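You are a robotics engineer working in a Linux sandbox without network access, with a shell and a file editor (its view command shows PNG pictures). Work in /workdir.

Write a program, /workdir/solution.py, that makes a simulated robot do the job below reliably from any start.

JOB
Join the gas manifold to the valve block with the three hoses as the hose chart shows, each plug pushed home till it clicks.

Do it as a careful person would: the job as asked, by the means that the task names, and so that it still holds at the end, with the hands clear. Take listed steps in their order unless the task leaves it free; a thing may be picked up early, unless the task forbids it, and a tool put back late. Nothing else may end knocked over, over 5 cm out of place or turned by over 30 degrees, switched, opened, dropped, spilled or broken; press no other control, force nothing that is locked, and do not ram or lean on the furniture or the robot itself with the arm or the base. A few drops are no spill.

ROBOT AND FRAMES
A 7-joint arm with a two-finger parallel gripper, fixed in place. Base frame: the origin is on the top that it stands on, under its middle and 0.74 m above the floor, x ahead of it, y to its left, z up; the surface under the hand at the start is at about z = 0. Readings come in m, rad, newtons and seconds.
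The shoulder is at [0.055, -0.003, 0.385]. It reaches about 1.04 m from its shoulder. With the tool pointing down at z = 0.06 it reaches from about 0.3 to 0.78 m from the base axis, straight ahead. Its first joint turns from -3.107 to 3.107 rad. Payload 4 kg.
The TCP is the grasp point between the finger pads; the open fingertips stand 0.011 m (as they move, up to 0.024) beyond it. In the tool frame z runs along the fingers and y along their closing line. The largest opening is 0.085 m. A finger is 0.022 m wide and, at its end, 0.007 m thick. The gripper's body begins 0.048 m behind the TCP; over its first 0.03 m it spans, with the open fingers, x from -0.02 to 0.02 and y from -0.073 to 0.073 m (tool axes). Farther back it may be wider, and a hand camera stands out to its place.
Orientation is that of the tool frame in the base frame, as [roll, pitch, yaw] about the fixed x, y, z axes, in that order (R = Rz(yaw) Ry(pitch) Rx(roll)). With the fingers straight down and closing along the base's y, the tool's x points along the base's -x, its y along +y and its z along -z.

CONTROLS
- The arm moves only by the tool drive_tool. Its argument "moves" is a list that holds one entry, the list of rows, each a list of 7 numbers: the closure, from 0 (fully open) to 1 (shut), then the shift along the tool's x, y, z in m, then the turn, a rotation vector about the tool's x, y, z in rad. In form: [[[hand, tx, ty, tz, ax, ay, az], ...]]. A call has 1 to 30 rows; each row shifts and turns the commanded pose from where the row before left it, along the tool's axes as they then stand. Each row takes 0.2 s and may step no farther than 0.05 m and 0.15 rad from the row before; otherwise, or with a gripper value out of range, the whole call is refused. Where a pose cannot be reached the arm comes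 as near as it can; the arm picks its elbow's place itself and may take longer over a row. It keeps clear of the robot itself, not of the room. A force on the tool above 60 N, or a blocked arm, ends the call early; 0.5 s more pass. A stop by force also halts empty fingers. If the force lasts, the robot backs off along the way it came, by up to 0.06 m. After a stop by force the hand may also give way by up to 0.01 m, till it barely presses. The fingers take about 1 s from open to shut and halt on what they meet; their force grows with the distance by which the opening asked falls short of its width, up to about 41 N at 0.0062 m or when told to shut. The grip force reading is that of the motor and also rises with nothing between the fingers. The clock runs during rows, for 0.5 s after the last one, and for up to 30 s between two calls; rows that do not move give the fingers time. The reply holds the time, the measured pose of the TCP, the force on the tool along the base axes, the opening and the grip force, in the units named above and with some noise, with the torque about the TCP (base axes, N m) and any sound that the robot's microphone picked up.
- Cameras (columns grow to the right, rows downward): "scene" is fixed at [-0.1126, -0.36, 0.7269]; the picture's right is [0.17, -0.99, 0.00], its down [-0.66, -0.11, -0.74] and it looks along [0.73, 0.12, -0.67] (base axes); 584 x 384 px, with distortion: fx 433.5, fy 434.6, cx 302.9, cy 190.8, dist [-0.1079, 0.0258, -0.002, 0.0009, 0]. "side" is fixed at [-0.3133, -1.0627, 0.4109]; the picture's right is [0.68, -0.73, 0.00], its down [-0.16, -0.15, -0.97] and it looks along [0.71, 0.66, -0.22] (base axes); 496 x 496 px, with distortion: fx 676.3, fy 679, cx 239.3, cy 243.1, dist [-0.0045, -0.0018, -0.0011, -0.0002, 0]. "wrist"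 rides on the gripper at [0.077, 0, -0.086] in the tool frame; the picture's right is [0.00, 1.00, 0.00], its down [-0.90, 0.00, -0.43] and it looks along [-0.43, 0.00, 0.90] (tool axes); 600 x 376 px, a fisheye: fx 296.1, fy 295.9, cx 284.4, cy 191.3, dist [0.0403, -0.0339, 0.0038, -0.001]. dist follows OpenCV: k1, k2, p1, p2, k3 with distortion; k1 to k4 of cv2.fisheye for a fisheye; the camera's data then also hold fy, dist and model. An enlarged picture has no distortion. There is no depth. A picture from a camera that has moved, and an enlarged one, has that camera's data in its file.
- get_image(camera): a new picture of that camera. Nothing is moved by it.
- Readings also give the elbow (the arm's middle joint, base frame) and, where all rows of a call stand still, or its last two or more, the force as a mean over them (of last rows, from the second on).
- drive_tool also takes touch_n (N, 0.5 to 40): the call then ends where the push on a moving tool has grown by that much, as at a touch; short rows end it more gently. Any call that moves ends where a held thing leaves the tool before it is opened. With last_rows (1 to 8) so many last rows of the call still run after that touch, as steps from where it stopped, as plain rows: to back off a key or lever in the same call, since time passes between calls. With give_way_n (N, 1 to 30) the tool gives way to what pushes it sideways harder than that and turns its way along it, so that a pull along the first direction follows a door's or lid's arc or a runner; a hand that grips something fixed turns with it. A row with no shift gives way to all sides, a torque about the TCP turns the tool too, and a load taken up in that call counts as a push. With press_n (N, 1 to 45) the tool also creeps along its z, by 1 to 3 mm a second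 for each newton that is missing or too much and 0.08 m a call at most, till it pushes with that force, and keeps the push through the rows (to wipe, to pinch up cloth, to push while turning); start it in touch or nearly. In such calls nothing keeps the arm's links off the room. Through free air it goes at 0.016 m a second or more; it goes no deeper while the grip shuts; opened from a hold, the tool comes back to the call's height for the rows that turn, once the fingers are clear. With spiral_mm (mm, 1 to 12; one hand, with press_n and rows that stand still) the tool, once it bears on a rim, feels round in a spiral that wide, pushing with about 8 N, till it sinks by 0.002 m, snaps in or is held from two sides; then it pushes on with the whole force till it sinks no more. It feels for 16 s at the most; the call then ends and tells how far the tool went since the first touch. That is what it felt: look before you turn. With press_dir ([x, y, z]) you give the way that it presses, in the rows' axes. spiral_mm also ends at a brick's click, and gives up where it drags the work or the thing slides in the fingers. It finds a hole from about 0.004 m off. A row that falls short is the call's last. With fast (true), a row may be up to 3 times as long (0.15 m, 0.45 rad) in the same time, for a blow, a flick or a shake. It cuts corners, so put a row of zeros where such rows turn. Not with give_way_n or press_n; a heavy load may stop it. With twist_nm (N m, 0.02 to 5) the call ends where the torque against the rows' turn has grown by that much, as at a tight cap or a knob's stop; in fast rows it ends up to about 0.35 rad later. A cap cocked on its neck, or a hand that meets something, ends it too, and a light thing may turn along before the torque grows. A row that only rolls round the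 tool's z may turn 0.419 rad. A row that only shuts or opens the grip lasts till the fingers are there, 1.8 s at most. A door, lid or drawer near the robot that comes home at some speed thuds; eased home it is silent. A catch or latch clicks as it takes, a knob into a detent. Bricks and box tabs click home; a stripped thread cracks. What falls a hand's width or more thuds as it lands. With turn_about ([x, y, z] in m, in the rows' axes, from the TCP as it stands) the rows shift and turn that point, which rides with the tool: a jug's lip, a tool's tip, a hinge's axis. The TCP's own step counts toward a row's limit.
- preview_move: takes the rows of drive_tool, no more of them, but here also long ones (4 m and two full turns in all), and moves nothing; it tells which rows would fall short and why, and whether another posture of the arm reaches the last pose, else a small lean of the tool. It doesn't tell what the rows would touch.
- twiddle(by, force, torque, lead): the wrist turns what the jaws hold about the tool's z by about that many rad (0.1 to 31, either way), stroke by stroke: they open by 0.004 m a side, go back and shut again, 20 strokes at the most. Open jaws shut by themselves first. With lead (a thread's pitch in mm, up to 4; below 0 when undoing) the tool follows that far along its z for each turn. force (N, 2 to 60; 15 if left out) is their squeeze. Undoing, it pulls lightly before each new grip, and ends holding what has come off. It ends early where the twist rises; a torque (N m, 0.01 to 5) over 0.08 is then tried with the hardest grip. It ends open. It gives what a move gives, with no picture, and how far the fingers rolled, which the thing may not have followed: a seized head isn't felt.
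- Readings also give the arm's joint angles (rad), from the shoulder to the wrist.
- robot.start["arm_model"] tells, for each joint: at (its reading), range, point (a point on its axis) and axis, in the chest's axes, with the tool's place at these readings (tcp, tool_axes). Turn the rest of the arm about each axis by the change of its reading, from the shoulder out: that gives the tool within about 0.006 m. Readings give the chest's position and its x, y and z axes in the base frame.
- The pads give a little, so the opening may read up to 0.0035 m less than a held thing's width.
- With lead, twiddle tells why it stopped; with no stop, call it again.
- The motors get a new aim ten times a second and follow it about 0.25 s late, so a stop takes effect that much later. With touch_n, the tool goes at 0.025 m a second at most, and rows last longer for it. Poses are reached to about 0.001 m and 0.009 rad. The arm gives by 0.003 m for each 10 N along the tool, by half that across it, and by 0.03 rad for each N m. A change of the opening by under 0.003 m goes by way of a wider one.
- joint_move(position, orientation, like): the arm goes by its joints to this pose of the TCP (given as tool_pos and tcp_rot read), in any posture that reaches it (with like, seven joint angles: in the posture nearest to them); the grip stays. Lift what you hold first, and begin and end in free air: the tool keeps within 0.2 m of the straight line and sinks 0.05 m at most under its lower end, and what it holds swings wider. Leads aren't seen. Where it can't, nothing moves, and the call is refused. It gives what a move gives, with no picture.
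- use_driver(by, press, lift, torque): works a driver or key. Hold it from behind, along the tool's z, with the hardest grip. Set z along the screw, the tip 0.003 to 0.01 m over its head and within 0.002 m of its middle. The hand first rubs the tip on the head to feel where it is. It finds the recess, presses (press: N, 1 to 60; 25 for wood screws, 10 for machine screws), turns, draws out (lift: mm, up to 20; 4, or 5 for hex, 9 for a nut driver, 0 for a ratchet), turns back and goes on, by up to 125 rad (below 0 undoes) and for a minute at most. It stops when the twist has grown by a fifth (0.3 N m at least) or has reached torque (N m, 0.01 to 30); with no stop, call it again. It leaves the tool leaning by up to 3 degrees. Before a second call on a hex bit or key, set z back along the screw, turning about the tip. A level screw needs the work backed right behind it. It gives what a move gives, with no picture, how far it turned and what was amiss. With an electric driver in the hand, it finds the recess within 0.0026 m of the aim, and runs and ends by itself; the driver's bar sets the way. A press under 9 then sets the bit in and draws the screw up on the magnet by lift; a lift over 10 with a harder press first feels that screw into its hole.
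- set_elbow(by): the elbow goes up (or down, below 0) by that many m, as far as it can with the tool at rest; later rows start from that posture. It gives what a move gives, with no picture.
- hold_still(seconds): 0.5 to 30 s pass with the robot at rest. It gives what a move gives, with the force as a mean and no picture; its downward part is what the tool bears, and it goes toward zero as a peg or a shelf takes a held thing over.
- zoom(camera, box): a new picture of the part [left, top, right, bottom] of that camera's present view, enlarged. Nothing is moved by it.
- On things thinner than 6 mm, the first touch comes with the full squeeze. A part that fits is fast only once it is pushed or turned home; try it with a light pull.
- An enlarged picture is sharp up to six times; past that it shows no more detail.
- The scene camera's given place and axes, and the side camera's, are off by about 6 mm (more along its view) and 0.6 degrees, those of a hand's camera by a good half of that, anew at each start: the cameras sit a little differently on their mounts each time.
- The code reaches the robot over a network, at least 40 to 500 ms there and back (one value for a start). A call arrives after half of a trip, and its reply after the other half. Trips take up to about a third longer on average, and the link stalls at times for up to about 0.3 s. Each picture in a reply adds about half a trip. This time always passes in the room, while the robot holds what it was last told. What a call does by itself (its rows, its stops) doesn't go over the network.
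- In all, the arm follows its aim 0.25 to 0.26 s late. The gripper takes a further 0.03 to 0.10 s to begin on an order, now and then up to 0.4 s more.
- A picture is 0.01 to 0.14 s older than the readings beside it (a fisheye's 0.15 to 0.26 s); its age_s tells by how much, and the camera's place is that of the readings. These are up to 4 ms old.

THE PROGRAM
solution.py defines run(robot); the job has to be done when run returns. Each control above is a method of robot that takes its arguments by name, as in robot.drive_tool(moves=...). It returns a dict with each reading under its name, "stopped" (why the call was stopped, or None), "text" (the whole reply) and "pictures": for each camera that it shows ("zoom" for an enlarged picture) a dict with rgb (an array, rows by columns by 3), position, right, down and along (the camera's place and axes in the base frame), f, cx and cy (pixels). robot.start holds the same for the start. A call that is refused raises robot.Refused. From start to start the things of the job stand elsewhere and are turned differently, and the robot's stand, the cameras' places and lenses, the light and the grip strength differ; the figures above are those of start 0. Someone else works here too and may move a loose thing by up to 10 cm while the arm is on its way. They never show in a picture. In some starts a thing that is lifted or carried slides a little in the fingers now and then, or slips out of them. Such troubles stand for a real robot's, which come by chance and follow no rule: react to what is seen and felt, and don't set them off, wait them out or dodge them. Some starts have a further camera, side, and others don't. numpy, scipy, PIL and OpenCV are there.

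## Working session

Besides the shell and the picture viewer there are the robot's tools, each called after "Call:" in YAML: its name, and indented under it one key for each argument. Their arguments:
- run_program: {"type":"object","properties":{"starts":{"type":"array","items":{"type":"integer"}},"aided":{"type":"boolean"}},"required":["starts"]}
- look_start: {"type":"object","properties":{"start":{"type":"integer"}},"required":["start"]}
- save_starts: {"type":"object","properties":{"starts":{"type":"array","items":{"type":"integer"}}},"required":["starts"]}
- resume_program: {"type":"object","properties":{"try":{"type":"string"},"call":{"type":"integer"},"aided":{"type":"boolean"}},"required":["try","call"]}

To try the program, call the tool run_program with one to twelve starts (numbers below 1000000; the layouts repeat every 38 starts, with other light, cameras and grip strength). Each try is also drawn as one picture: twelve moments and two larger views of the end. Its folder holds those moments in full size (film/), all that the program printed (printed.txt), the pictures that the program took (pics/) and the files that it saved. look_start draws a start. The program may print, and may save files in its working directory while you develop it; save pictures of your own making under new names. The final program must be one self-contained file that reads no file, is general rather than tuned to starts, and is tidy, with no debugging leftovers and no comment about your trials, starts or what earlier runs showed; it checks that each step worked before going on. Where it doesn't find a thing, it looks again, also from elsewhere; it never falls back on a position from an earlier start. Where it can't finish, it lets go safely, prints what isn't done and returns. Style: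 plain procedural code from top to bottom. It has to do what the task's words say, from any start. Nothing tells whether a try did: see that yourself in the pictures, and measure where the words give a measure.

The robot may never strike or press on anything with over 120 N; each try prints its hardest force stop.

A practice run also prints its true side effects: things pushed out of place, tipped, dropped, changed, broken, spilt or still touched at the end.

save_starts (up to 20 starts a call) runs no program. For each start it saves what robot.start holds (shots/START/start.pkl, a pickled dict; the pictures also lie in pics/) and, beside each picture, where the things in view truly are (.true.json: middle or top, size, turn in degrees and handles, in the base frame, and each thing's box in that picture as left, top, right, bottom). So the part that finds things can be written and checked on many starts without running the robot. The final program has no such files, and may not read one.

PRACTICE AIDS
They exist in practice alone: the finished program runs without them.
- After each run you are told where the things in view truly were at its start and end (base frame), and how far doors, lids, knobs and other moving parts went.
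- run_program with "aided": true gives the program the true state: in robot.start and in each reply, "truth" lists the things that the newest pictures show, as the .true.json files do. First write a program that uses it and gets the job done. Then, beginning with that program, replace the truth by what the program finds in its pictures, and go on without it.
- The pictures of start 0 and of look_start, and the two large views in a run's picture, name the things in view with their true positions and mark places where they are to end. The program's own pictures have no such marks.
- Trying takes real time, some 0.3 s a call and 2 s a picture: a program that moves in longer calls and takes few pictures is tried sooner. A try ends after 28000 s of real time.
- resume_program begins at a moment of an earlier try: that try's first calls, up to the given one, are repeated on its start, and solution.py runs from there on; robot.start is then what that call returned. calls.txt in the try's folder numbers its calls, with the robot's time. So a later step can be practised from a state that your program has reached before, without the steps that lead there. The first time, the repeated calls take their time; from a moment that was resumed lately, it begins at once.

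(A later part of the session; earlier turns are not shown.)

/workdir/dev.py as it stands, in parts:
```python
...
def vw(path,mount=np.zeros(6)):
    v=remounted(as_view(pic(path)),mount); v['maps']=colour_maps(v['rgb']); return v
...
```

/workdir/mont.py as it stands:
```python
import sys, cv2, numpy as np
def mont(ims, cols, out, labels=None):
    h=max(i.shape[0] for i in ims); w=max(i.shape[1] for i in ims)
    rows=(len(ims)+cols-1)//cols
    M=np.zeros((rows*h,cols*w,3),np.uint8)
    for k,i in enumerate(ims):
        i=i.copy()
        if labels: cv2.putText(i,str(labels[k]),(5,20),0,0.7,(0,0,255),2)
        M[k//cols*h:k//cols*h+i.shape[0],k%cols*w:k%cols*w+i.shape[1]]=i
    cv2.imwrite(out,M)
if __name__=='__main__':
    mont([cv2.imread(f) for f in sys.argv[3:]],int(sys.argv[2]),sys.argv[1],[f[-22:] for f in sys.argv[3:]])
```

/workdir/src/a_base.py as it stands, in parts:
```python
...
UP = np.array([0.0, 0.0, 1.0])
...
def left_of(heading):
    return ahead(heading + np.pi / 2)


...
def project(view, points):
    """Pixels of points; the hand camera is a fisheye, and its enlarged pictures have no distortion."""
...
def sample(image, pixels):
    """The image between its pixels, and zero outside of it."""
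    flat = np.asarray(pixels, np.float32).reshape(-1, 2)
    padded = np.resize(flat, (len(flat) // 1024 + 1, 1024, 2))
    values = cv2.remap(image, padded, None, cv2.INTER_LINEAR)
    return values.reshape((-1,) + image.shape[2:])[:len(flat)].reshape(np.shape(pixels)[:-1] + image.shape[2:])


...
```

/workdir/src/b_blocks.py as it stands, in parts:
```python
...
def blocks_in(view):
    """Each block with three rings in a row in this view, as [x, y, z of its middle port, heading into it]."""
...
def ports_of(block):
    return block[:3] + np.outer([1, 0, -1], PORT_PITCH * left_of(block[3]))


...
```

```bash
cd /workdir && cat > t11.py <<'E'
from dev import *
def rp(view, place, heading):
    angles, radii = np.linspace(0, 2 * np.pi, 48, endpoint=False), np.linspace(0.008, 0.016, 41)
    spokes = np.outer(np.cos(angles), left_of(heading)) + np.outer(np.sin(angles), UP)
    colours = cv2.GaussianBlur(view["rgb"], (0, 0), 1.0)
    for _ in range(3):
        profiles = sample(colours, project(view, place + spokes[:, None] * radii[:, None]))
        inside, outside = np.median(profiles[:, :5], axis=1), np.median(profiles[:, -5:], axis=1)
        contrast = (inside - outside)[:, None]
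        share = np.sum((profiles - outside[:, None]) * contrast, axis=2) / (np.sum(contrast ** 2, axis=2) + 1e-6)
        edge = radii[0] + np.trapezoid(np.clip(share, 0, 1), radii, axis=1)
        terms = np.c_[np.cos(angles), np.sin(angles), np.ones(len(angles))]
        circle = np.linalg.lstsq(terms, edge, rcond=None)[0]
        place = place + circle[0] * left_of(heading) + circle[1] * UP
    return round(circle[2]*1000,2), round(np.std(edge - terms @ circle)*1000,2), np.linalg.norm(contrast[:,0],axis=1).min().round()
for d in sorted(glob.glob('runs/011_start*')):
    if not os.path.isdir(d): continue
    fs=sorted(glob.glob(d+'/pics/*zoom.png'))[:6]
    for f in fs:
        v=vw(f); B=blocks_in(v)
        if v['eye'][2]<0.3 and B:
            print(d[9:],f[-12:-9],{k[0]:[tuple(map(float,rp(v,p,b[3]))) for p in ports_of(b)] for k,b in B.items()})
E
python3 t11.py; head -1 runs/011_start*/log.txt | grep -v '^$' | paste - -
```

```text
start1 010 {'v': [(12.99, 0.03, 120.0), (12.94, 0.03, 121.0), (12.93, 0.03, 116.0)]}
start1 013 {'v': [(12.87, 0.04, 117.0), (12.81, 0.03, 110.0), (12.78, 0.03, 110.0)]}
start1 017 {'m': [(12.83, 0.03, 88.0), (12.81, 0.03, 84.0), (12.76, 0.05, 76.0)]}
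start1 020 {'m': [(12.73, 0.02, 95.0), (12.75, 0.02, 94.0), (12.77, 0.02, 90.0)]}
start10 010 {'v': [(12.07, 0.04, 101.0), (12.03, 0.02, 97.0), (12.04, 0.03, 94.0)]}
start10 013 {'v': [(12.26, 0.06, 108.0), (12.23, 0.03, 120.0), (12.26, 0.04, 122.0)]}
start10 017 {'m': [(11.92, 0.04, 83.0), (11.91, 0.04, 79.0), (11.91, 0.04, 76.0)]}
start10 021 {'m': [(12.07, 0.04, 83.0), (12.09, 0.04, 82.0), (12.12, 0.03, 83.0)]}
start18 010 {'v': [(12.84, 0.06, 131.0), (12.79, 0.05, 125.0), (12.79, 0.03, 124.0)]}
start18 013 {'v': [(13.01, 0.06, 124.0), (12.96, 0.04, 122.0), (12.98, 0.04, 123.0)]}
start18 017 {'v': [(12.93, 0.06, 144.0), (12.9, 0.03, 134.0), (12.9, 0.03, 136.0)]}
start18 020 {'m': [(12.63, 0.06, 94.0), (12.62, 0.05, 92.0), (12.63, 0.05, 88.0)]}
start18 024 {'m': [(12.82, 0.04, 89.0), (12.82, 0.04, 90.0), (12.83, 0.03, 91.0)]}
start2 010 {'v': [(12.61, 0.03, 135.0), (12.58, 0.03, 133.0), (12.59, 0.03, 127.0)]}
start2 014 {'v': [(12.54, 0.03, 131.0), (12.49, 0.03, 128.0), (12.47, 0.03, 130.0)]}
start2 017 {'m': [(12.59, 0.04, 88.0), (12.57, 0.04, 86.0), (12.56, 0.05, 83.0)]}
start2 021 {'m': [(12.41, 0.04, 92.0), (12.42, 0.03, 95.0), (12.44, 0.03, 94.0)]}
start24 010 {'v': [(12.67, 0.03, 111.0), (12.64, 0.03, 99.0), (12.63, 0.03, 106.0)]}
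start24 013 {'v': [(12.64, 0.03, 119.0), (12.6, 0.02, 124.0), (12.59, 0.03, 123.0)]}
start24 017 {'m': [(12.54, 0.02, 93.0), (12.48, 0.04, 92.0), (12.53, 0.03, 83.0)]}
start24 020 {'m': [(12.49, 0.02, 96.0), (12.49, 0.02, 98.0), (12.49, 0.02, 98.0)]}
start29 015 {'v': [(12.78, 0.06, 95.0), (12.71, 0.04, 94.0), (12.68, 0.05, 85.0)]}
start29 019 {'v': [(12.62, 0.05, 90.0), (12.56, 0.03, 90.0), (12.54, 0.05, 88.0)]}
start29 023 {'m': [(12.61, 0.06, 62.0), (12.56, 0.05, 58.0), (12.52, 0.06, 55.0)]}
start29 026 {'m': [(12.59, 0.06, 64.0), (12.6, 0.04, 61.0), (12.57, 0.04, 60.0)]}
start3 010 {'v': [(13.23, 0.06, 110.0), (13.18, 0.03, 125.0), (13.16, 0.03, 121.0)]}
start3 013 {'v': [(13.13, 0.06, 142.0), (13.1, 0.03, 135.0), (13.11, 0.04, 131.0)]}
start3 017 {'v': [(13.21, 0.06, 137.0), (13.15, 0.02, 139.0), (13.16, 0.03, 135.0)]}
start3 020 {'v': [(13.14, 0.07, 127.0), (13.1, 0.03, 122.0), (13.12, 0.02, 121.0)]}
start31 010 {'v': [(12.72, 0.06, 104.0), (12.7, 0.04, 105.0), (12.72, 0.05, 99.0)]}
start31 014 {'v': [(12.81, 0.06, 109.0), (12.8, 0.04, 113.0), (12.81, 0.04, 112.0)]}
start31 017 {'m': [(12.69, 0.03, 86.0), (12.72, 0.04, 81.0), (12.73, 0.04, 75.0)]}
start31 021 {'m': [(12.72, 0.04, 88.0), (12.74, 0.05, 86.0), (12.74, 0.03, 84.0)]}
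start33 010 {'v': [(12.86, 0.03, 113.0), (12.83, 0.04, 115.0), (12.84, 0.04, 108.0)]}
start33 013 {'v': [(12.77, 0.04, 111.0), (12.75, 0.04, 99.0), (12.75, 0.05, 95.0)]}
start33 017 {'m': [(12.68, 0.05, 70.0), (12.67, 0.04, 64.0), (12.67, 0.06, 59.0)]}
start33 020 {'m': [(12.52, 0.04, 73.0), (12.55, 0.04, 71.0), (12.59, 0.04, 71.0)]}
start4 010 {'v': [(12.42, 0.05, 100.0), (12.38, 0.06, 98.0), (12.38, 0.06, 92.0)]}
start4 014 {'v': [(12.24, 0.02, 103.0), (12.16, 0.04, 96.0), (12.14, 0.05, 93.0)]}
start4 017 {'m': [(12.23, 0.04, 77.0), (12.19, 0.05, 71.0), (12.21, 0.06, 63.0)]}
start4 021 {'m': [(12.03, 0.04, 77.0), (12.06, 0.05, 77.0), (12.11, 0.03, 73.0)]}
start5 010 {'v': [(12.12, 1.94, 16.0), (13.34, 0.07, 128.0), (13.26, 0.12, 97.0)]}
start5 013 {'v': [(13.29, 0.07, 140.0), (13.26, 0.07, 144.0), (13.29, 0.06, 131.0)]}
start5 017 {'v': [(13.27, 0.1, 134.0), (13.31, 0.06, 142.0), (13.25, 0.1, 85.0)]}
start5 020 {'v': [(13.26, 0.07, 147.0), (13.22, 0.05, 142.0), (13.24, 0.04, 136.0)]}
start7 010 {'v': [(13.2, 0.04, 114.0), (13.14, 0.04, 112.0), (13.12, 0.03, 108.0)]}
start7 013 {'v': [(12.94, 0.04, 126.0), (12.86, 0.04, 124.0), (12.82, 0.02, 127.0)]}
start7 017 {'v': [(13.1, 0.04, 123.0), (13.05, 0.03, 114.0), (13.01, 0.03, 113.0)]}
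start7 020 {'v': [(12.98, 0.05, 116.0), (12.93, 0.03, 112.0), (12.9, 0.03, 119.0)]}
start7 024 {'m': [(13.04, 0.03, 96.0), (13.01, 0.04, 93.0), (12.97, 0.04, 87.0)]}
==> runs/011_start1/log.txt <==	cal [ 1.8 -0.5  5.7] [-0.07 -0.08  0.  ] 0.29
==> runs/011_start10/log.txt <==	cal [  0.5   0.  -12.8] [ 0.21 -0.29  0.4 ] 0.68
==> runs/011_start18/log.txt <==	cal [-0.  -4.2 -0.9] [0.46 0.13 0.06] 0.55
==> runs/011_start2/log.txt <==	cal [-3.2  1.9  1.5] [-0.21  0.13  0.16] 0.32
==> runs/011_start24/log.txt <==	cal [0.2 0.9 0.4] [0.08 0.07 0.05] 0.25
==> runs/011_start29/log.txt <==	cal [3.8 3.4 3.1] [ 0.23 -0.51 -0.01] 0.6
==> runs/011_start31/log.txt <==	cal [ 5.4 -0.7  1.1] [ 0.32 -0.    0.19] 0.46
==> runs/011_start33/log.txt <==	cal [-0.6  0.6  3.2] [-0.01  0.22  0.06] 0.29
==> runs/011_start4/log.txt <==	cal [ 0.7  3.3 -2.9] [-0.52  0.05 -0.12] 0.36
==> runs/011_start7/log.txt <==	cal [ 0.8  0.5 10.9] [-0.21 -0.2  -0.06] 0.61
```

```bash
cd /workdir && cut -c1-190 runs/011_start7/log.txt
```

```text
cal [ 0.8  0.5 10.9] [-0.21 -0.2  -0.06] 0.61
40 survey 1 (2 views) yel(-0.04 0.11) l1.00 c0.5 yel(0.06 0.09) l0.98 c0.7 bla(-0.17 0.09) l0.87 c2.0 bla(-0.26 0.09) l0.91 c0.7 blu(0.13 0.06) l1.00 c2.1 blu(0.22 0.10) l1.00 c4.8
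44 close yellow uv(-0.044 0.107) h10 fit 0.64 #1
44 take yellow to AIR cost 0.00 open 0.036 yellow uv(-0.044 0.107) h10 fit 0.64 #2
50 hover yellow uv(-0.044 0.107) h10 fit 0.68 #3
66 hand yellow uv(-0.063 0.058) h0 fit 0.65 d(-0.1 0.6 0.5) r(1 1 0) gap 0.0208 #4
78 push AIR clicked True left -0.8: stopped in row 5: it sank and bears again, or is held from two sides; the commanded pose is now the measured one
88 survey 2 (2 views) yel(0.07 0.08) l1.00 c0.3 bla(-0.26 0.09) l0.98 c0.7 bla(-0.17 0.09) l0.85 c2.0 blu(0.13 0.06) l1.00 c2.1 blu(0.22 0.10) l1.00 c5.3
91 close yellow uv(0.073 0.080) h-22 fit 0.61 #5
91 take yellow to SHIELD cost 0.06 open 0.032 yellow uv(0.073 0.080) h-22 fit 0.61 #6
96 hover yellow uv(0.073 0.079) h-22 fit 0.66 #7
117 hand yellow uv(0.172 0.056) h0 fit 0.66 d(-0.4 0.7 1.8) r(4 -1 -0) gap 0.0203 #8
128 push SHIELD clicked True left -0.6: stopped in row 5: it sank and bears again, or is held from two sides; the commanded pose is now the measured one
138 survey 3 (2 views) bla(-0.26 0.09) l0.97 c0.7 bla(-0.17 0.09) l0.79 c0.8 blu(0.13 0.06) l1.00 c2.1 blu(0.22 0.10) l1.00 c4.8
141 close black uv(-0.266 0.089) h-1 fit 0.64 #9
141 take black to NITROGEN cost 0.00 open 0.036 black uv(-0.266 0.089) h-1 fit 0.64 #10
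147 hover black uv(-0.266 0.088) h-1 fit 0.71 #11
169 hand black uv(-0.119 0.058) h-0 fit 0.66 d(0.2 0.5 0.5) r(1 -0 -0) gap 0.0210 #12
179 push NITROGEN clicked True left -1.3: stopped in row 5: it sank and bears again, or is held from two sides; the commanded pose is now the measured one
190 survey 4 (2 views) bla(-0.15 0.05) l0.86 c3.0 blu(0.13 0.06) l1.00 c2.1 blu(0.22 0.10) l1.00 c4.8
193 close blue uv(0.124 0.055) h-27 fit 0.62 #13
193 take blue to OXYGEN cost 0.00 open 0.036 blue uv(0.124 0.055) h-27 fit 0.62 #14
198 hover blue uv(0.126 0.055) h-27 fit 0.69 #15
224 hand blue uv(-0.175 0.057) h0 fit 0.68 d(-0.5 0.4 0.9) r(1 0 0) gap 0.0210 #16
232 push OXYGEN clicked True left -0.8: stopped in row 5: it sank and bears again, or is held from two sides; the commanded pose is now the measured one
243 survey 5 (2 views) bla(-0.15 0.05) l0.85 c4.2 blu(0.04 0.08) l1.00 c1.2
246 close blue uv(0.038 0.076) h-22 fit 0.63 #17
246 take blue to PLASMA cost 0.00 open 0.036 blue uv(0.038 0.076) h-22 fit 0.63 #18
250 hover blue uv(0.038 0.074) h-22 fit 0.69 #19
269 hand blue uv(0.118 0.058) h-0 fit 0.68 d(-0.5 0.7 1.1) r(1 0 0) gap 0.0210 #20
279 push PLASMA clicked True left -0.5: stopped in row 5: it sank and bears again, or is held from two sides; the commanded pose is now the measured one
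289 survey 6 (2 views) bla(-0.15 0.02) l0.64 c3.0
293 close black uv(-0.151 0.021) h63 fit 0.48 #21
293 shift cost 1.05 black uv(-0.151 0.021) h63 fit 0.48 #22
301 hose not taken [-0.00011627  0.00041084  0.03163373] 0.0145
313 survey 7 (2 views) bla(-0.15 0.02) l0.59 c3.0
317 close black uv(-0.152 0.020) h63 fit 0.46 #23
317 shift cost 2.09 black uv(-0.152 0.020) h63 fit 0.46 #24
325 hose not taken [-0.00025169  0.00080489  0.03193373] 0.0144
337 survey 8 (2 views) bla(-0.15 0.02) l0.62 c3.0
342 close black uv(-0.152 0.019) h63 fit 0.45 #25
342 shift cost 2.80 black uv(-0.152 0.019) h63 fit 0.45 #26
354 hose not taken [-0.00102353  0.00067291  0.007     ] 0.0225
379 survey 9 (6 views) bla(-0.15 0.02) l0.46 c3.0
384 close black uv(-0.154 0.017) h63 fit 0.44 #27
384 shift cost 3.19 black uv(-0.154 0.017) h63 fit 0.44 #28
392 hose not taken [8.01551477e-05 1.17863238e-03 3.11337312e-02] 0.0136
418 survey 10 (6 views) bla(-0.15 0.02) l0.46 c3.0
422 close black uv(-0.154 0.017) h63 fit 0.43 #29
422 shift cost 3.60 black uv(-0.154 0.017) h63 fit 0.43 #30
461 survey 11 (2 views) bla(-0.18 0.06) l0.55 c3.0
466 close black uv(-0.173 0.062) h79 fit 0.52 #31
466 shift cost 0.37 black uv(-0.173 0.062) h79 fit 0.52 #32
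510 survey 12 (2 views) bla(-0.22 0.10) l0.68 c0.0
515 close black uv(-0.220 0.102) h79 fit 0.59 #33
515 take black to PREFLOW cost 0.00 open 0.036 black uv(-0.220 0.102) h79 fit 0.59 #34
521 hover black uv(-0.221 0.102) h79 fit 0.73 #35
541 hand black uv(-0.068 0.075) h35 fit 0.62 d(0.8 0.7 1.1) r(-1 -1 -0) gap 0.0209 #36
558 push PREFLOW clicked False left 54.3: None
561 hand black uv(-0.067 0.097) h35 fit 0.63 d(-2.7 0.0 0.7) r(1 2 0) gap 0.0209 #37
578 push PREFLOW clicked False left 72.4: None
580 hand black uv(-0.065 0.116) h35 fit 0.62 d(-1.9 0.1 0.3) r(-0 0 -0) gap 0.0209 #38
597 push PREFLOW clicked False left 88.1: None
599 failed: hold True gap 0.0205 stopped None
616 survey 13 (5 views) bla(-0.06 0.05) l0.58 c3.0
618 close black uv(-0.055 0.051) h15 fit 0.55 #39
618 shift cost 0.39 black uv(-0.055 0.051) h15 fit 0.55 #40
631 hose not taken [-0.16494303 -0.0601064   0.1846    ] 0.0225
639 survey 14 (2 views) bla(-0.06 0.05) l0.58 c3.0
641 close black uv(-0.055 0.051) h14 fit 0.51 #41
641 shift cost 0.40 black uv(-0.055 0.051) h14 fit 0.51 #42
653 hose not taken [-0.12571828 -0.06583455  0.1794    ] 0.0218
669 survey 15 (6 views) bla(-0.06 0.05) l0.67 c3.0
671 close black uv(-0.055 0.051) h13 fit 0.52 #43
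671 shift cost 0.45 black uv(-0.055 0.051) h13 fit 0.52 #44
683 hose not taken [-0.1486826  -0.05306366  0.1897    ] 0.0221
697 survey 16 (5 views) bla(-0.05 0.05) l0.52 c3.0
699 close black uv(-0.054 0.051) h15 fit 0.58 #45
699 shift cost 0.62 black uv(-0.054 0.051) h15 fit 0.58 #46
712 hose not taken [-0.13320462 -0.0818259   0.1796    ] 0.0141
720 survey 17 (2 views) bla(-0.06 0.05) l0.54 c3.0
722 close black uv(-0.055 0.051) h14 fit 0.50 #47
722 shift cost 1.39 black uv(-0.055 0.051) h14 fit 0.50 #48
735 hose not taken [-0.11819468 -0.06823057  0.1812    ] 0.0218
751 survey 18 (6 views) bla(-0.06 0.05) l0.86 c3.0
753 close black uv(-0.054 0.051) h14 fit 0.56 #49
753 shift cost 1.39 black uv(-0.054 0.051) h14 fit 0.56 #50
765 hose not taken [-0.15663347 -0.06507459  0.1935    ] 0.0214
773 survey 19 (2 views) bla(-0.06 0.05) l0.51 c3.0
775 close black uv(-0.055 0.051) h14 fit 0.51 #51
775 shift cost 1.45 black uv(-0.055 0.051) h14 fit 0.51 #52
788 hose not taken [-0.13829029 -0.05451461  0.1911    ] 0.0214
803 survey 20 (6 views) bla(-0.06 0.05) l0.87 c3.0
806 close black uv(-0.055 0.051) h15 fit 0.56 #53
806 shift cost 1.98 black uv(-0.055 0.051) h15 fit 0.56 #54
819 hose not taken [-0.1150525  -0.08087966  0.1717    ] 0.0138
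```

```bash
cd /workdir && ls runs/011_start7 | grep -v jpg; head -5 runs/011_start7/calls.txt | cut -c1-400; awk '{print}' runs/011_start7/calls.txt | sed -n '1,$p' | cut -c1-260 | grep -n '' | sed -n '215,262p'
```

```text
calls.txt
data.pkl
film
film.png
log.txt
pics
printed.txt
solution.py
1 1.4 s drive_tool
2 6.6 s joint_move
3 7.6 s drive_tool
4 8.4 s drive_tool
5 8.4 s zoom
215:215 347.4 s drive_tool
216:216 348.4 s drive_tool
217:217 350.9 s drive_tool
218:218 351.9 s drive_tool
219:219 353.6 s drive_tool
220:220 354.6 s drive_tool
221:221 356.6 s drive_tool
222:222 358.4 s drive_tool
223:223 361.2 s drive_tool
224:224 362.0 s drive_tool
225:225 362.1 s zoom
226:226 364.6 s drive_tool
227:227 365.4 s drive_tool
228:228 365.5 s zoom
229:229 367.5 s drive_tool
230:230 368.3 s drive_tool
231:231 368.4 s zoom
232:232 370.9 s drive_tool
233:233 371.7 s drive_tool
234:234 371.8 s zoom
235:235 375.1 s drive_tool
236:236 375.9 s drive_tool
237:237 376.0 s zoom
238:238 378.4 s drive_tool
239:239 379.2 s drive_tool
240:240 379.3 s zoom
241:241 382.8 s drive_tool
242:242 383.6 s drive_tool
243:243 383.7 s zoom
244:244 388.4 s drive_tool
245:245 389.4 s drive_tool
246:246 391.9 s drive_tool
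247:247 393.4 s drive_tool
248:248 395.4 s drive_tool
249:249 397.0 s drive_tool
250:250 400.0 s drive_tool
251:251 400.8 s drive_tool
252:252 400.9 s zoom
253:253 403.4 s drive_tool
254:254 404.2 s drive_tool
255:255 404.3 s zoom
256:256 406.2 s drive_tool
257:257 407.0 s drive_tool
258:258 407.1 s zoom
259:259 409.6 s drive_tool
260:260 410.4 s drive_tool
261:261 410.5 s zoom
262:262 413.6 s drive_tool
```

```bash
cd /workdir && cut -c1-170 runs/011_start1/log.txt
```

```text
cal [ 1.8 -0.5  5.7] [-0.07 -0.08  0.  ] 0.29
41 survey 1 (4 views) yel(0.05 0.08) l1.00 c1.4 yel(-0.04 0.04) l1.00 c0.4 bla(-0.28 0.04) l0.92 c0.6 bla(-0.19 0.09) l0.94 c2.0 blu(0.13 0.07) l1.00 c1.6 blu(0.23 0.08) 
45 close yellow uv(-0.044 0.042) h-24 fit 0.61 #1
45 take yellow to AIR cost 0.00 open 0.036 yellow uv(-0.044 0.042) h-24 fit 0.61 #2
50 hover yellow uv(-0.044 0.041) h-23 fit 0.66 #3
65 hand yellow uv(-0.063 0.059) h-0 fit 0.62 d(0.4 1.1 -0.4) r(-1 1 -0) gap 0.0209 #4
75 push AIR clicked True left 0.1: stopped in row 5: it sank and bears again, or is held from two sides; the commanded pose is now the measured one
91 survey 2 (4 views) yel(0.05 0.08) l1.00 c0.6 bla(-0.28 0.04) l0.93 c0.6 bla(-0.19 0.09) l0.94 c2.0 blu(0.13 0.07) l1.00 c1.6 blu(0.23 0.08) l1.00 c4.8
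94 close black uv(-0.277 0.043) h-31 fit 0.61 #5
94 take black to NITROGEN cost 0.00 open 0.036 black uv(-0.277 0.043) h-31 fit 0.61 #6
100 hover black uv(-0.276 0.042) h-31 fit 0.70 #7
122 hand black uv(-0.120 0.056) h-1 fit 0.66 d(1.6 0.8 -0.7) r(1 -1 -1) gap 0.0209 #8
131 push NITROGEN clicked True left -0.8: stopped in row 5: it sank and bears again, or is held from two sides; the commanded pose is now the measured one
141 survey 3 (2 views) yel(0.05 0.08) l1.00 c0.7 bla(-0.15 0.07) l0.81 c1.7 blu(0.13 0.07) l1.00 c2.1 blu(0.23 0.08) l1.00 c4.8
144 close yellow uv(0.052 0.076) h-18 fit 0.61 #9
144 take yellow to SHIELD cost 0.00 open 0.036 yellow uv(0.052 0.076) h-18 fit 0.61 #10
149 hover yellow uv(0.053 0.076) h-18 fit 0.67 #11
169 hand yellow uv(0.170 0.060) h-0 fit 0.64 d(-0.7 1.0 1.5) r(-0 0 0) gap 0.0206 #12
178 push SHIELD clicked True left -0.5: stopped in row 5: it sank and bears again, or is held from two sides; the commanded pose is now the measured one
188 survey 4 (2 views) bla(-0.12 0.04) l0.90 c3.0 blu(0.13 0.07) l1.00 c1.0 blu(0.23 0.08) l1.00 c4.8
192 close blue uv(0.131 0.069) h-8 fit 0.63 #13
192 take blue to OXYGEN cost 0.02 open 0.036 blue uv(0.131 0.069) h-8 fit 0.63 #14
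198 hover blue uv(0.131 0.069) h-7 fit 0.71 #15
226 hand blue uv(-0.172 0.057) h0 fit 0.66 d(1.6 1.1 -1.0) r(1 1 -0) gap 0.0208 #16
233 push OXYGEN clicked True left -0.3: stopped in row 5: it sank and bears again, or is held from two sides; the commanded pose is now the measured one
243 survey 5 (2 views) bla(-0.12 0.04) l0.84 c4.2 blu(0.05 0.08) l1.00 c0.0
246 close blue uv(0.046 0.078) h-26 fit 0.63 #17
246 take blue to PLASMA cost 0.00 open 0.036 blue uv(0.046 0.078) h-26 fit 0.63 #18
252 hover blue uv(0.047 0.077) h-26 fit 0.69 #19
271 hand blue uv(0.116 0.059) h0 fit 0.66 d(0.1 0.9 0.8) r(1 0 0) gap 0.0208 #20
281 push PLASMA clicked True left -0.9: stopped in row 5: it sank and bears again, or is held from two sides; the commanded pose is now the measured one
291 survey 6 (2 views) bla(-0.12 0.04) l0.88 c3.0
294 close black uv(-0.125 0.042) h22 fit 0.52 #21
294 shift cost 0.26 black uv(-0.125 0.042) h22 fit 0.52 #22
334 survey 7 (2 views) bla(-0.20 0.01) l0.92 c3.0
338 close black uv(-0.200 0.036) h51 fit 0.49 #23
338 shift cost 0.40 black uv(-0.200 0.036) h51 fit 0.49 #24
348 hose not taken [5.89661650e-04 3.92908485e-05 4.30000000e-03] 0.0137
359 survey 8 (2 views) bla(-0.17 0.03) l0.55 c3.0
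364 close black uv(-0.166 0.044) h41 fit 0.41 #25
364 shift cost 0.58 black uv(-0.166 0.044) h41 fit 0.41 #26
402 survey 9 (2 views) bla(-0.22 0.11) l0.55 c0.0
411 course 34 #27
414 shift cost 0.15 black uv(-0.032 0.203) h-53 fit 0.00 #28
453 survey 10 (2 views) bla(-0.26 0.12) l0.87 c0.0
457 close black uv(-0.253 0.118) h79 fit 0.65 #29
457 take black to PREFLOW cost 0.00 open 0.036 black uv(-0.253 0.118) h79 fit 0.65 #30
463 hover black uv(-0.254 0.119) h79 fit 0.75 #31
490 hand black uv(0.059 0.057) h1 fit 0.63 d(-0.3 1.5 -1.3) r(31 -1 1) gap 0.0182 #32
500 push PREFLOW clicked True left -0.3: stopped in row 5: it sank and bears again, or is held from two sides; the commanded pose is now the measured one
508 port tint 1.00 out 7.2 blue uv(-0.171 0.020) h2 fit 0.60 #33
512 port tint 1.00 out 6.9 blue uv(-0.171 0.020) h3 fit 0.60 #34
550 port tint 1.00 out 3.7 black uv(-0.117 0.017) h1 fit 0.62 #35
554 port tint 1.00 out 3.8 black uv(-0.117 0.017) h0 fit 0.61 #36
592 port tint 1.00 out 0.6 yellow uv(-0.062 0.014) h0 fit 0.56 #37
597 port tint 1.00 out 0.5 black uv(0.062 0.013) h-2 fit 0.63 #38
602 port tint 1.00 out 2.7 blue uv(0.117 0.016) h-2 fit 0.61 #39
606 port tint 1.00 out 2.7 blue uv(0.116 0.016) h-2 fit 0.61 #40
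646 port tint 1.00 out 0.2 yellow uv(0.172 0.013) h-1 fit 0.62 #41
656 survey 11 (3 views) bla(-0.13 0.01) l0.60 c0.1 blu(0.13 0.01) l0.59 c3.4 blu(-0.19 0.01) l0.59 c0.6
659 close black uv(-0.113 0.015) h179 fit 0.51 #42
662 close blue uv(-0.172 0.016) h-179 fit 0.46 #43
668 close blue uv(0.117 0.015) h180 fit 0.49 #44
673 port tint 1.00 out 0.6 blue uv(-0.172 0.014) h1 fit 0.61 #45
677 port tint 1.00 out 0.8 blue uv(-0.172 0.014) h1 fit 0.61 #46
713 port tint 1.00 out 0.2 black uv(-0.117 0.013) h-0 fit 0.67 #47
717 port tint 1.00 out 0.4 black uv(-0.118 0.013) h-0 fit 0.67 #48
752 port tint 1.00 out 0.4 yellow uv(-0.062 0.013) h1 fit 0.56 #49
758 port tint 1.00 out 0.4 black uv(0.062 0.013) h-2 fit 0.63 #50
762 port tint 1.00 out 0.1 blue uv(0.117 0.013) h-0 fit 0.64 #51
767 port tint 1.00 out 0.4 blue uv(0.117 0.013) h-0 fit 0.64 #52
805 port tint 1.00 out 0.3 yellow uv(0.172 0.013) h-2 fit 0.62 #53
816 survey 12 (3 views) bla(-0.13 0.01) l0.59 c0.1 blu(0.13 0.01) l0.60 c3.4 blu(-0.19 0.01) l0.60 c0.6
819 close black uv(-0.114 0.015) h180 fit 0.52 #54
822 close blue uv(-0.172 0.016) h-180 fit 0.46 #55
828 close blue uv(0.118 0.015) h179 fit 0.48 #56
833 port tint 1.00 out 0.6 blue uv(-0.172 0.014) h0 fit 0.61 #57
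837 port tint 1.00 out 0.5 blue uv(-0.172 0.013) h0 fit 0.61 #58
876 port tint 1.00 out 0.4 black uv(-0.118 0.013) h-1 fit 0.67 #59
880 port tint 1.00 out 0.3 black uv(-0.118 0.013) h-1 fit 0.68 #60
916 port tint 1.00 out 0.5 yellow uv(-0.062 0.013) h1 fit 0.56 #61
921 port tint 1.00 out 0.5 black uv(0.062 0.013) h-2 fit 0.63 #62
926 port tint 1.00 out 0.3 blue uv(0.117 0.013) h-1 fit 0.64 #63
930 port tint 1.00 out 0.2 blue uv(0.117 0.013) h-1 fit 0.64 #64
970 port tint 1.00 out 0.5 yellow uv(0.172 0.013) h-2 fit 0.62 #65
981 survey 13 (3 views) bla(-0.13 0.01) l0.59 c0.1 blu(0.13 0.01) l0.60 c3.4 blu(-0.19 0.01) l0.60 c0.6
984 close black uv(-0.113 0.016) h180 fit 0.52 #66
988 close blue uv(-0.172 0.016) h-1 fit 0.45 #67
988 take blue to OXYGEN cost 0.05 open 0.036 blue uv(-0.172 0.016) h-1 fit 0.45 #68
994 hover blue uv(-0.175 0.021) h-2 fit 0.22 #69
994 failed: hold False gap 0.0358 stopped None
1006 survey 14 (3 views) bla(-0.13 0.01) l0.56 c0.1 blu(0.13 0.01) l0.59 c3.4 blu(-0.19 0.01) l0.60 c0.6
1009 close black uv(-0.114 0.015) h180 fit 0.52 #70
1013 close blue uv(-0.172 0.015) h-179 fit 0.46 #71
1018 close blue uv(0.117 0.016) h-1 fit 0.48 #72
1018 shift cost 0.14 blue uv(0.117 0.016) h-1 fit 0.48 #73
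1033 hose not taken [0.00037534 0.00013448 0.0005    ] 0.0025
1046 survey 15 (3 views) bla(-0.13 0.01) l0.57 c0.1 blu(0.13 0.01) l0.60 c3.4 blu(-0.19 0.01) l0.60 c0.6
1049 close black uv(-0.114 0.015) h179 fit 0.52 #74
1052 close blue uv(-0.168 0.015) h-179 fit 0.44 #75
1058 close blue uv(0.116 0.016) h-1 fit 0.47 #76
1058 shift cost 0.18 blue uv(0.116 0.016) h-1 fit 0.47 #77
1070 hose not taken [ 0.00039603 -0.00062848  0.0004    ] 0.0028
1084 survey 16 (3 views) bla(-0.13 0.01) l0.59 c0.1 blu(0.13 0.01) l0.60 c3.4 blu(-0.19 0.01) l0.60 c0.6
1087 close black uv(-0.113 0.015) h180 fit 0.53 #78
1090 close blue uv(-0.168 0.015) h-179 fit 0.45 #79
1096 close blue uv(0.117 0.015) h-1 fit 0.48 #80
1096 shift cost 0.27 blue uv(0.117 0.015) h-1 fit 0.48 #81
1130 survey 17 (3 views) bla(-0.13 0.01) l0.59 c0.2 blu(0.13 0.01) l0.59 c3.4 blu(-0.19 0.01) l0.60 c0.6
1133 close black uv(-0.114 0.016) h-180 fit 0.52 #82
1137 close blue uv(-0.168 0.015) h1 fit 0.45 #83
1137 take blue to OXYGEN cost 0.05 open 0.036 blue uv(-0.168 0.015) h1 fit 0.45 #84
1142 hover blue uv(-0.167 0.023) h6 fit 0.30 #85
1142 failed: hold False gap 0.0362 stopped None
1156 survey 18 (3 views) bla(-0.13 0.01) l0.59 c0.1 blu(0.13 0.01) l0.58 c3.4 blu(-0.19 0.01) l0.60 c0.6
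1159 close black uv(-0.113 0.015) h-180 fit 0.52 #86
1164 close blue uv(-0.168 0.015) h0 fit 0.45 #87
1169 close blue uv(0.117 0.016) h-0 fit 0.47 #88
1169 shift cost 0.06 blue uv(-0.168 0.015) h0 fit 0.45 #89
1182 hose not taken [-0.00050775  0.00049011  0.0005    ] 0.0029
1196 survey 19 (3 views) bla(-0.13 0.01) l0.57 c0.1 blu(0.13 0.01) l0.58 c3.4 blu(-0.19 0.01) l0.60 c0.6
1198 close black uv(-0.113 0.015) h180 fit 0.53 #90
1202 close blue uv(-0.171 0.016) h-178 fit 0.46 #91
1208 close blue uv(0.117 0.016) h-0 fit 0.47 #92
1208 shift cost 0.24 blue uv(0.117 0.016) h-0 fit 0.47 #93
1221 hose not taken [ 4.12841454e-05 -5.53829998e-04  1.52162777e-04] 0.0019
1235 survey 20 (3 views) bla(-0.13 0.01) l0.58 c0.2 blu(0.13 0.01) l0.58 c3.4 blu(-0.19 0.01) l0.60 c0.6
1238 close black uv(-0.114 0.016) h-180 fit 0.52 #94
1242 close blue uv(-0.171 0.016) h-178 fit 0.46 #95
1247 close blue uv(0.116 0.016) h-1 fit 0.48 #96
1247 shift cost 0.33 blue uv(0.116 0.016) h-1 fit 0.48 #97
```

```bash
cd /workdir && cat runs/011_start1/printed.txt | cut -c1-600 | head -30; cd runs/011_start1; python3 ../../mont.py ../../v/a.png 4 d033.jpg d035.jpg d039.jpg d037.jpg d045.jpg d047.jpg d051.jpg d038.jpg
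```

```text
Not done: blue hose to OXYGEN, black hose to NITROGEN, blue hose to PLASMA.
takes 8 failed 2 shifts 10 pushes 6 surveys 20
```

View /workdir/v/a.png

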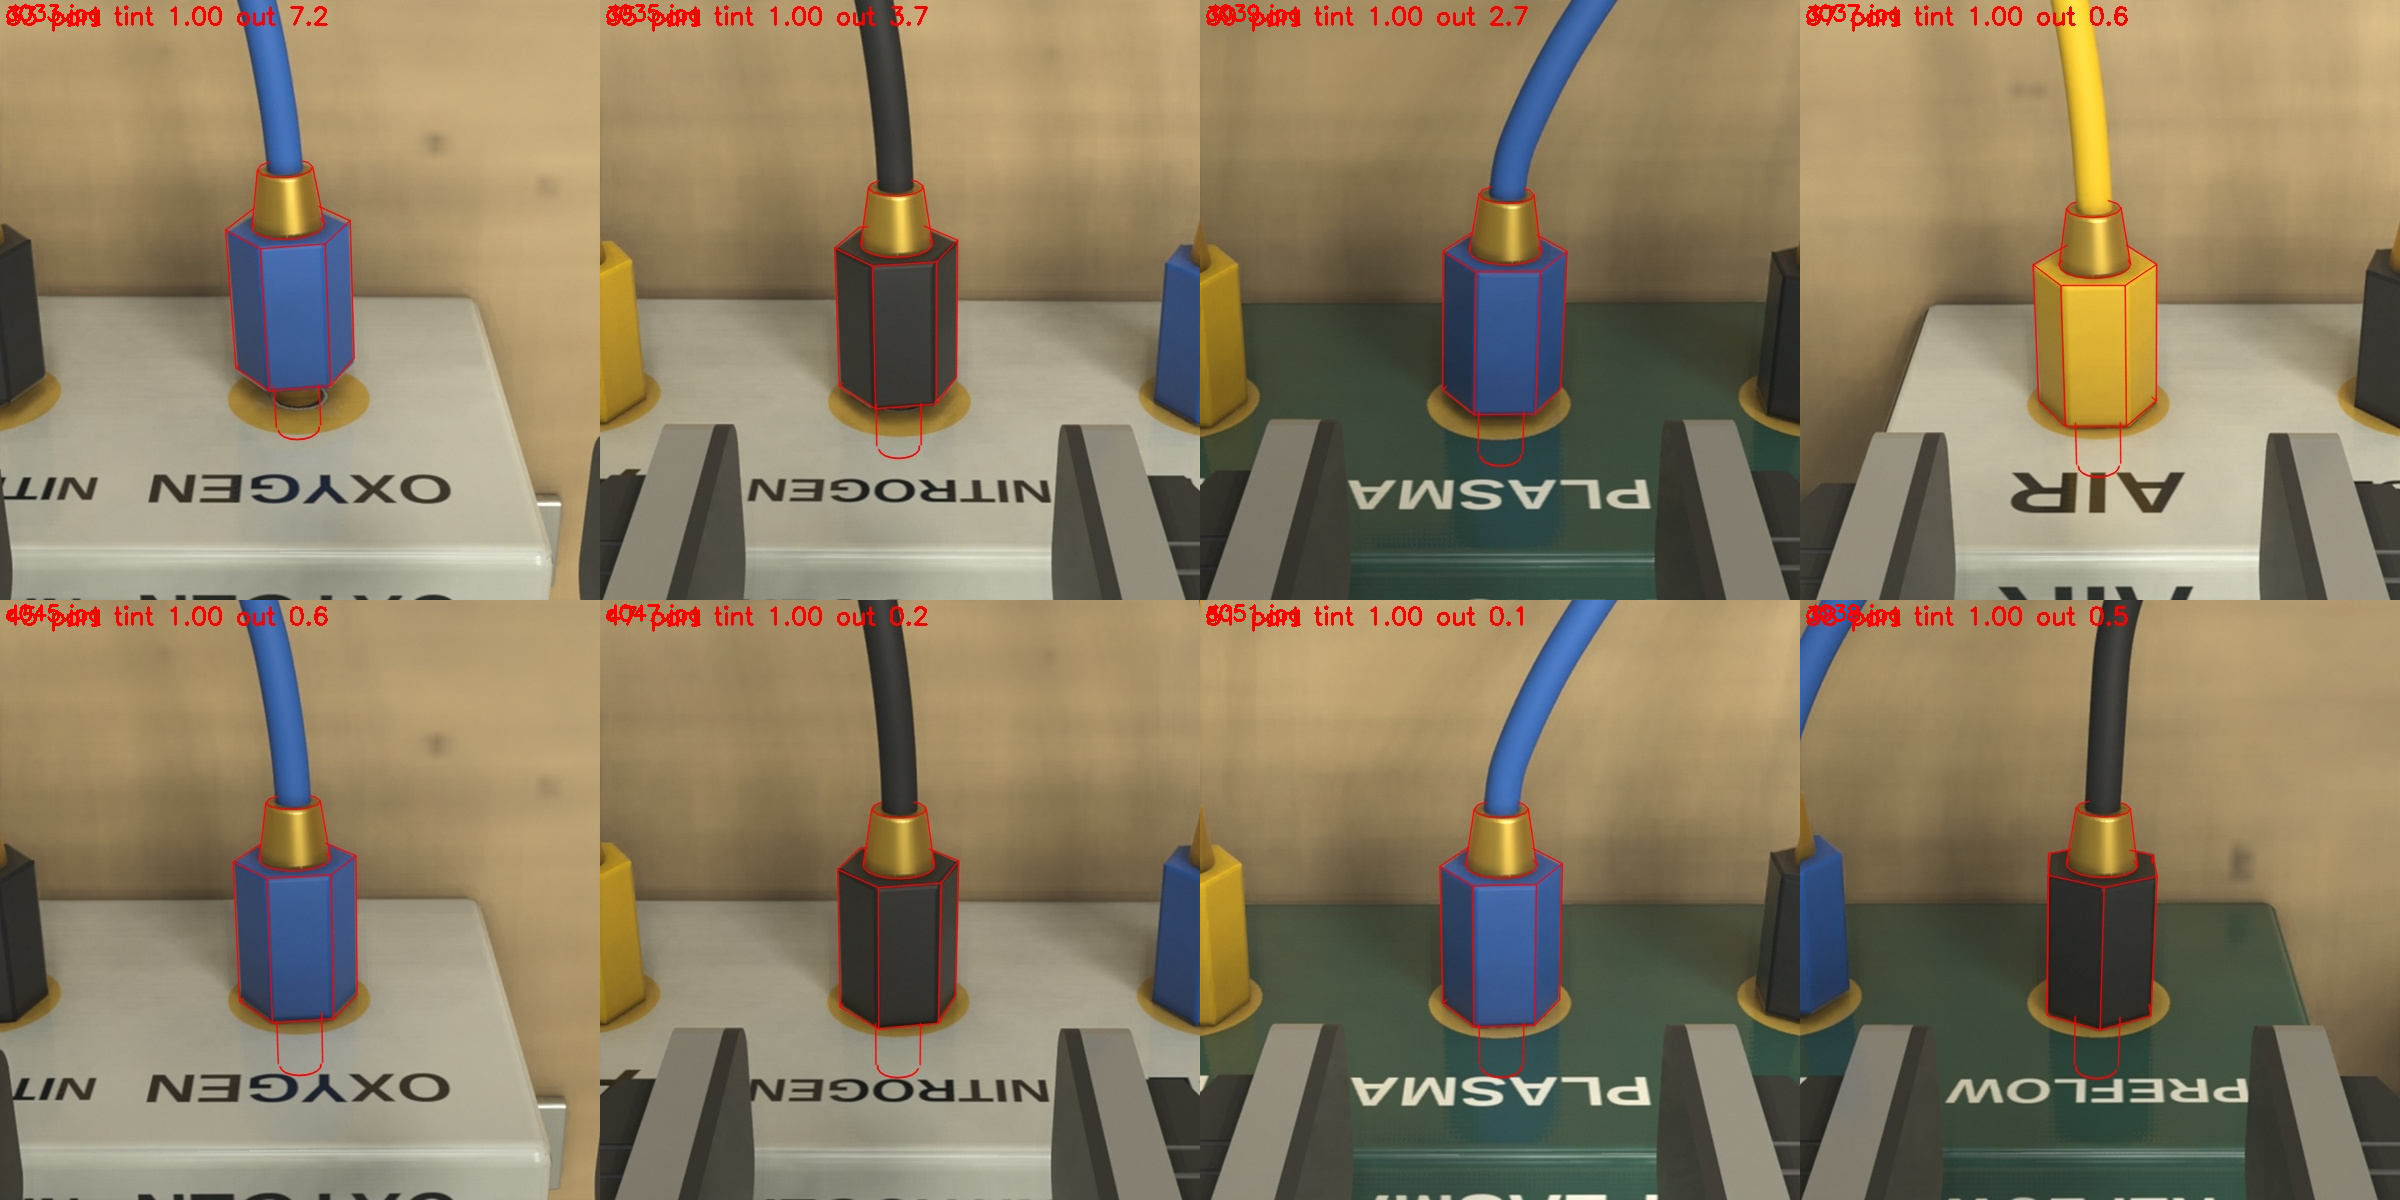

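```bash
cd /workdir/runs/011_start1; python3 ../../mont.py ../../v/a.png 2 s05.jpg s06.jpg s07.jpg s08.jpg s09.jpg s10.jpg
```

```text
(no output)
```

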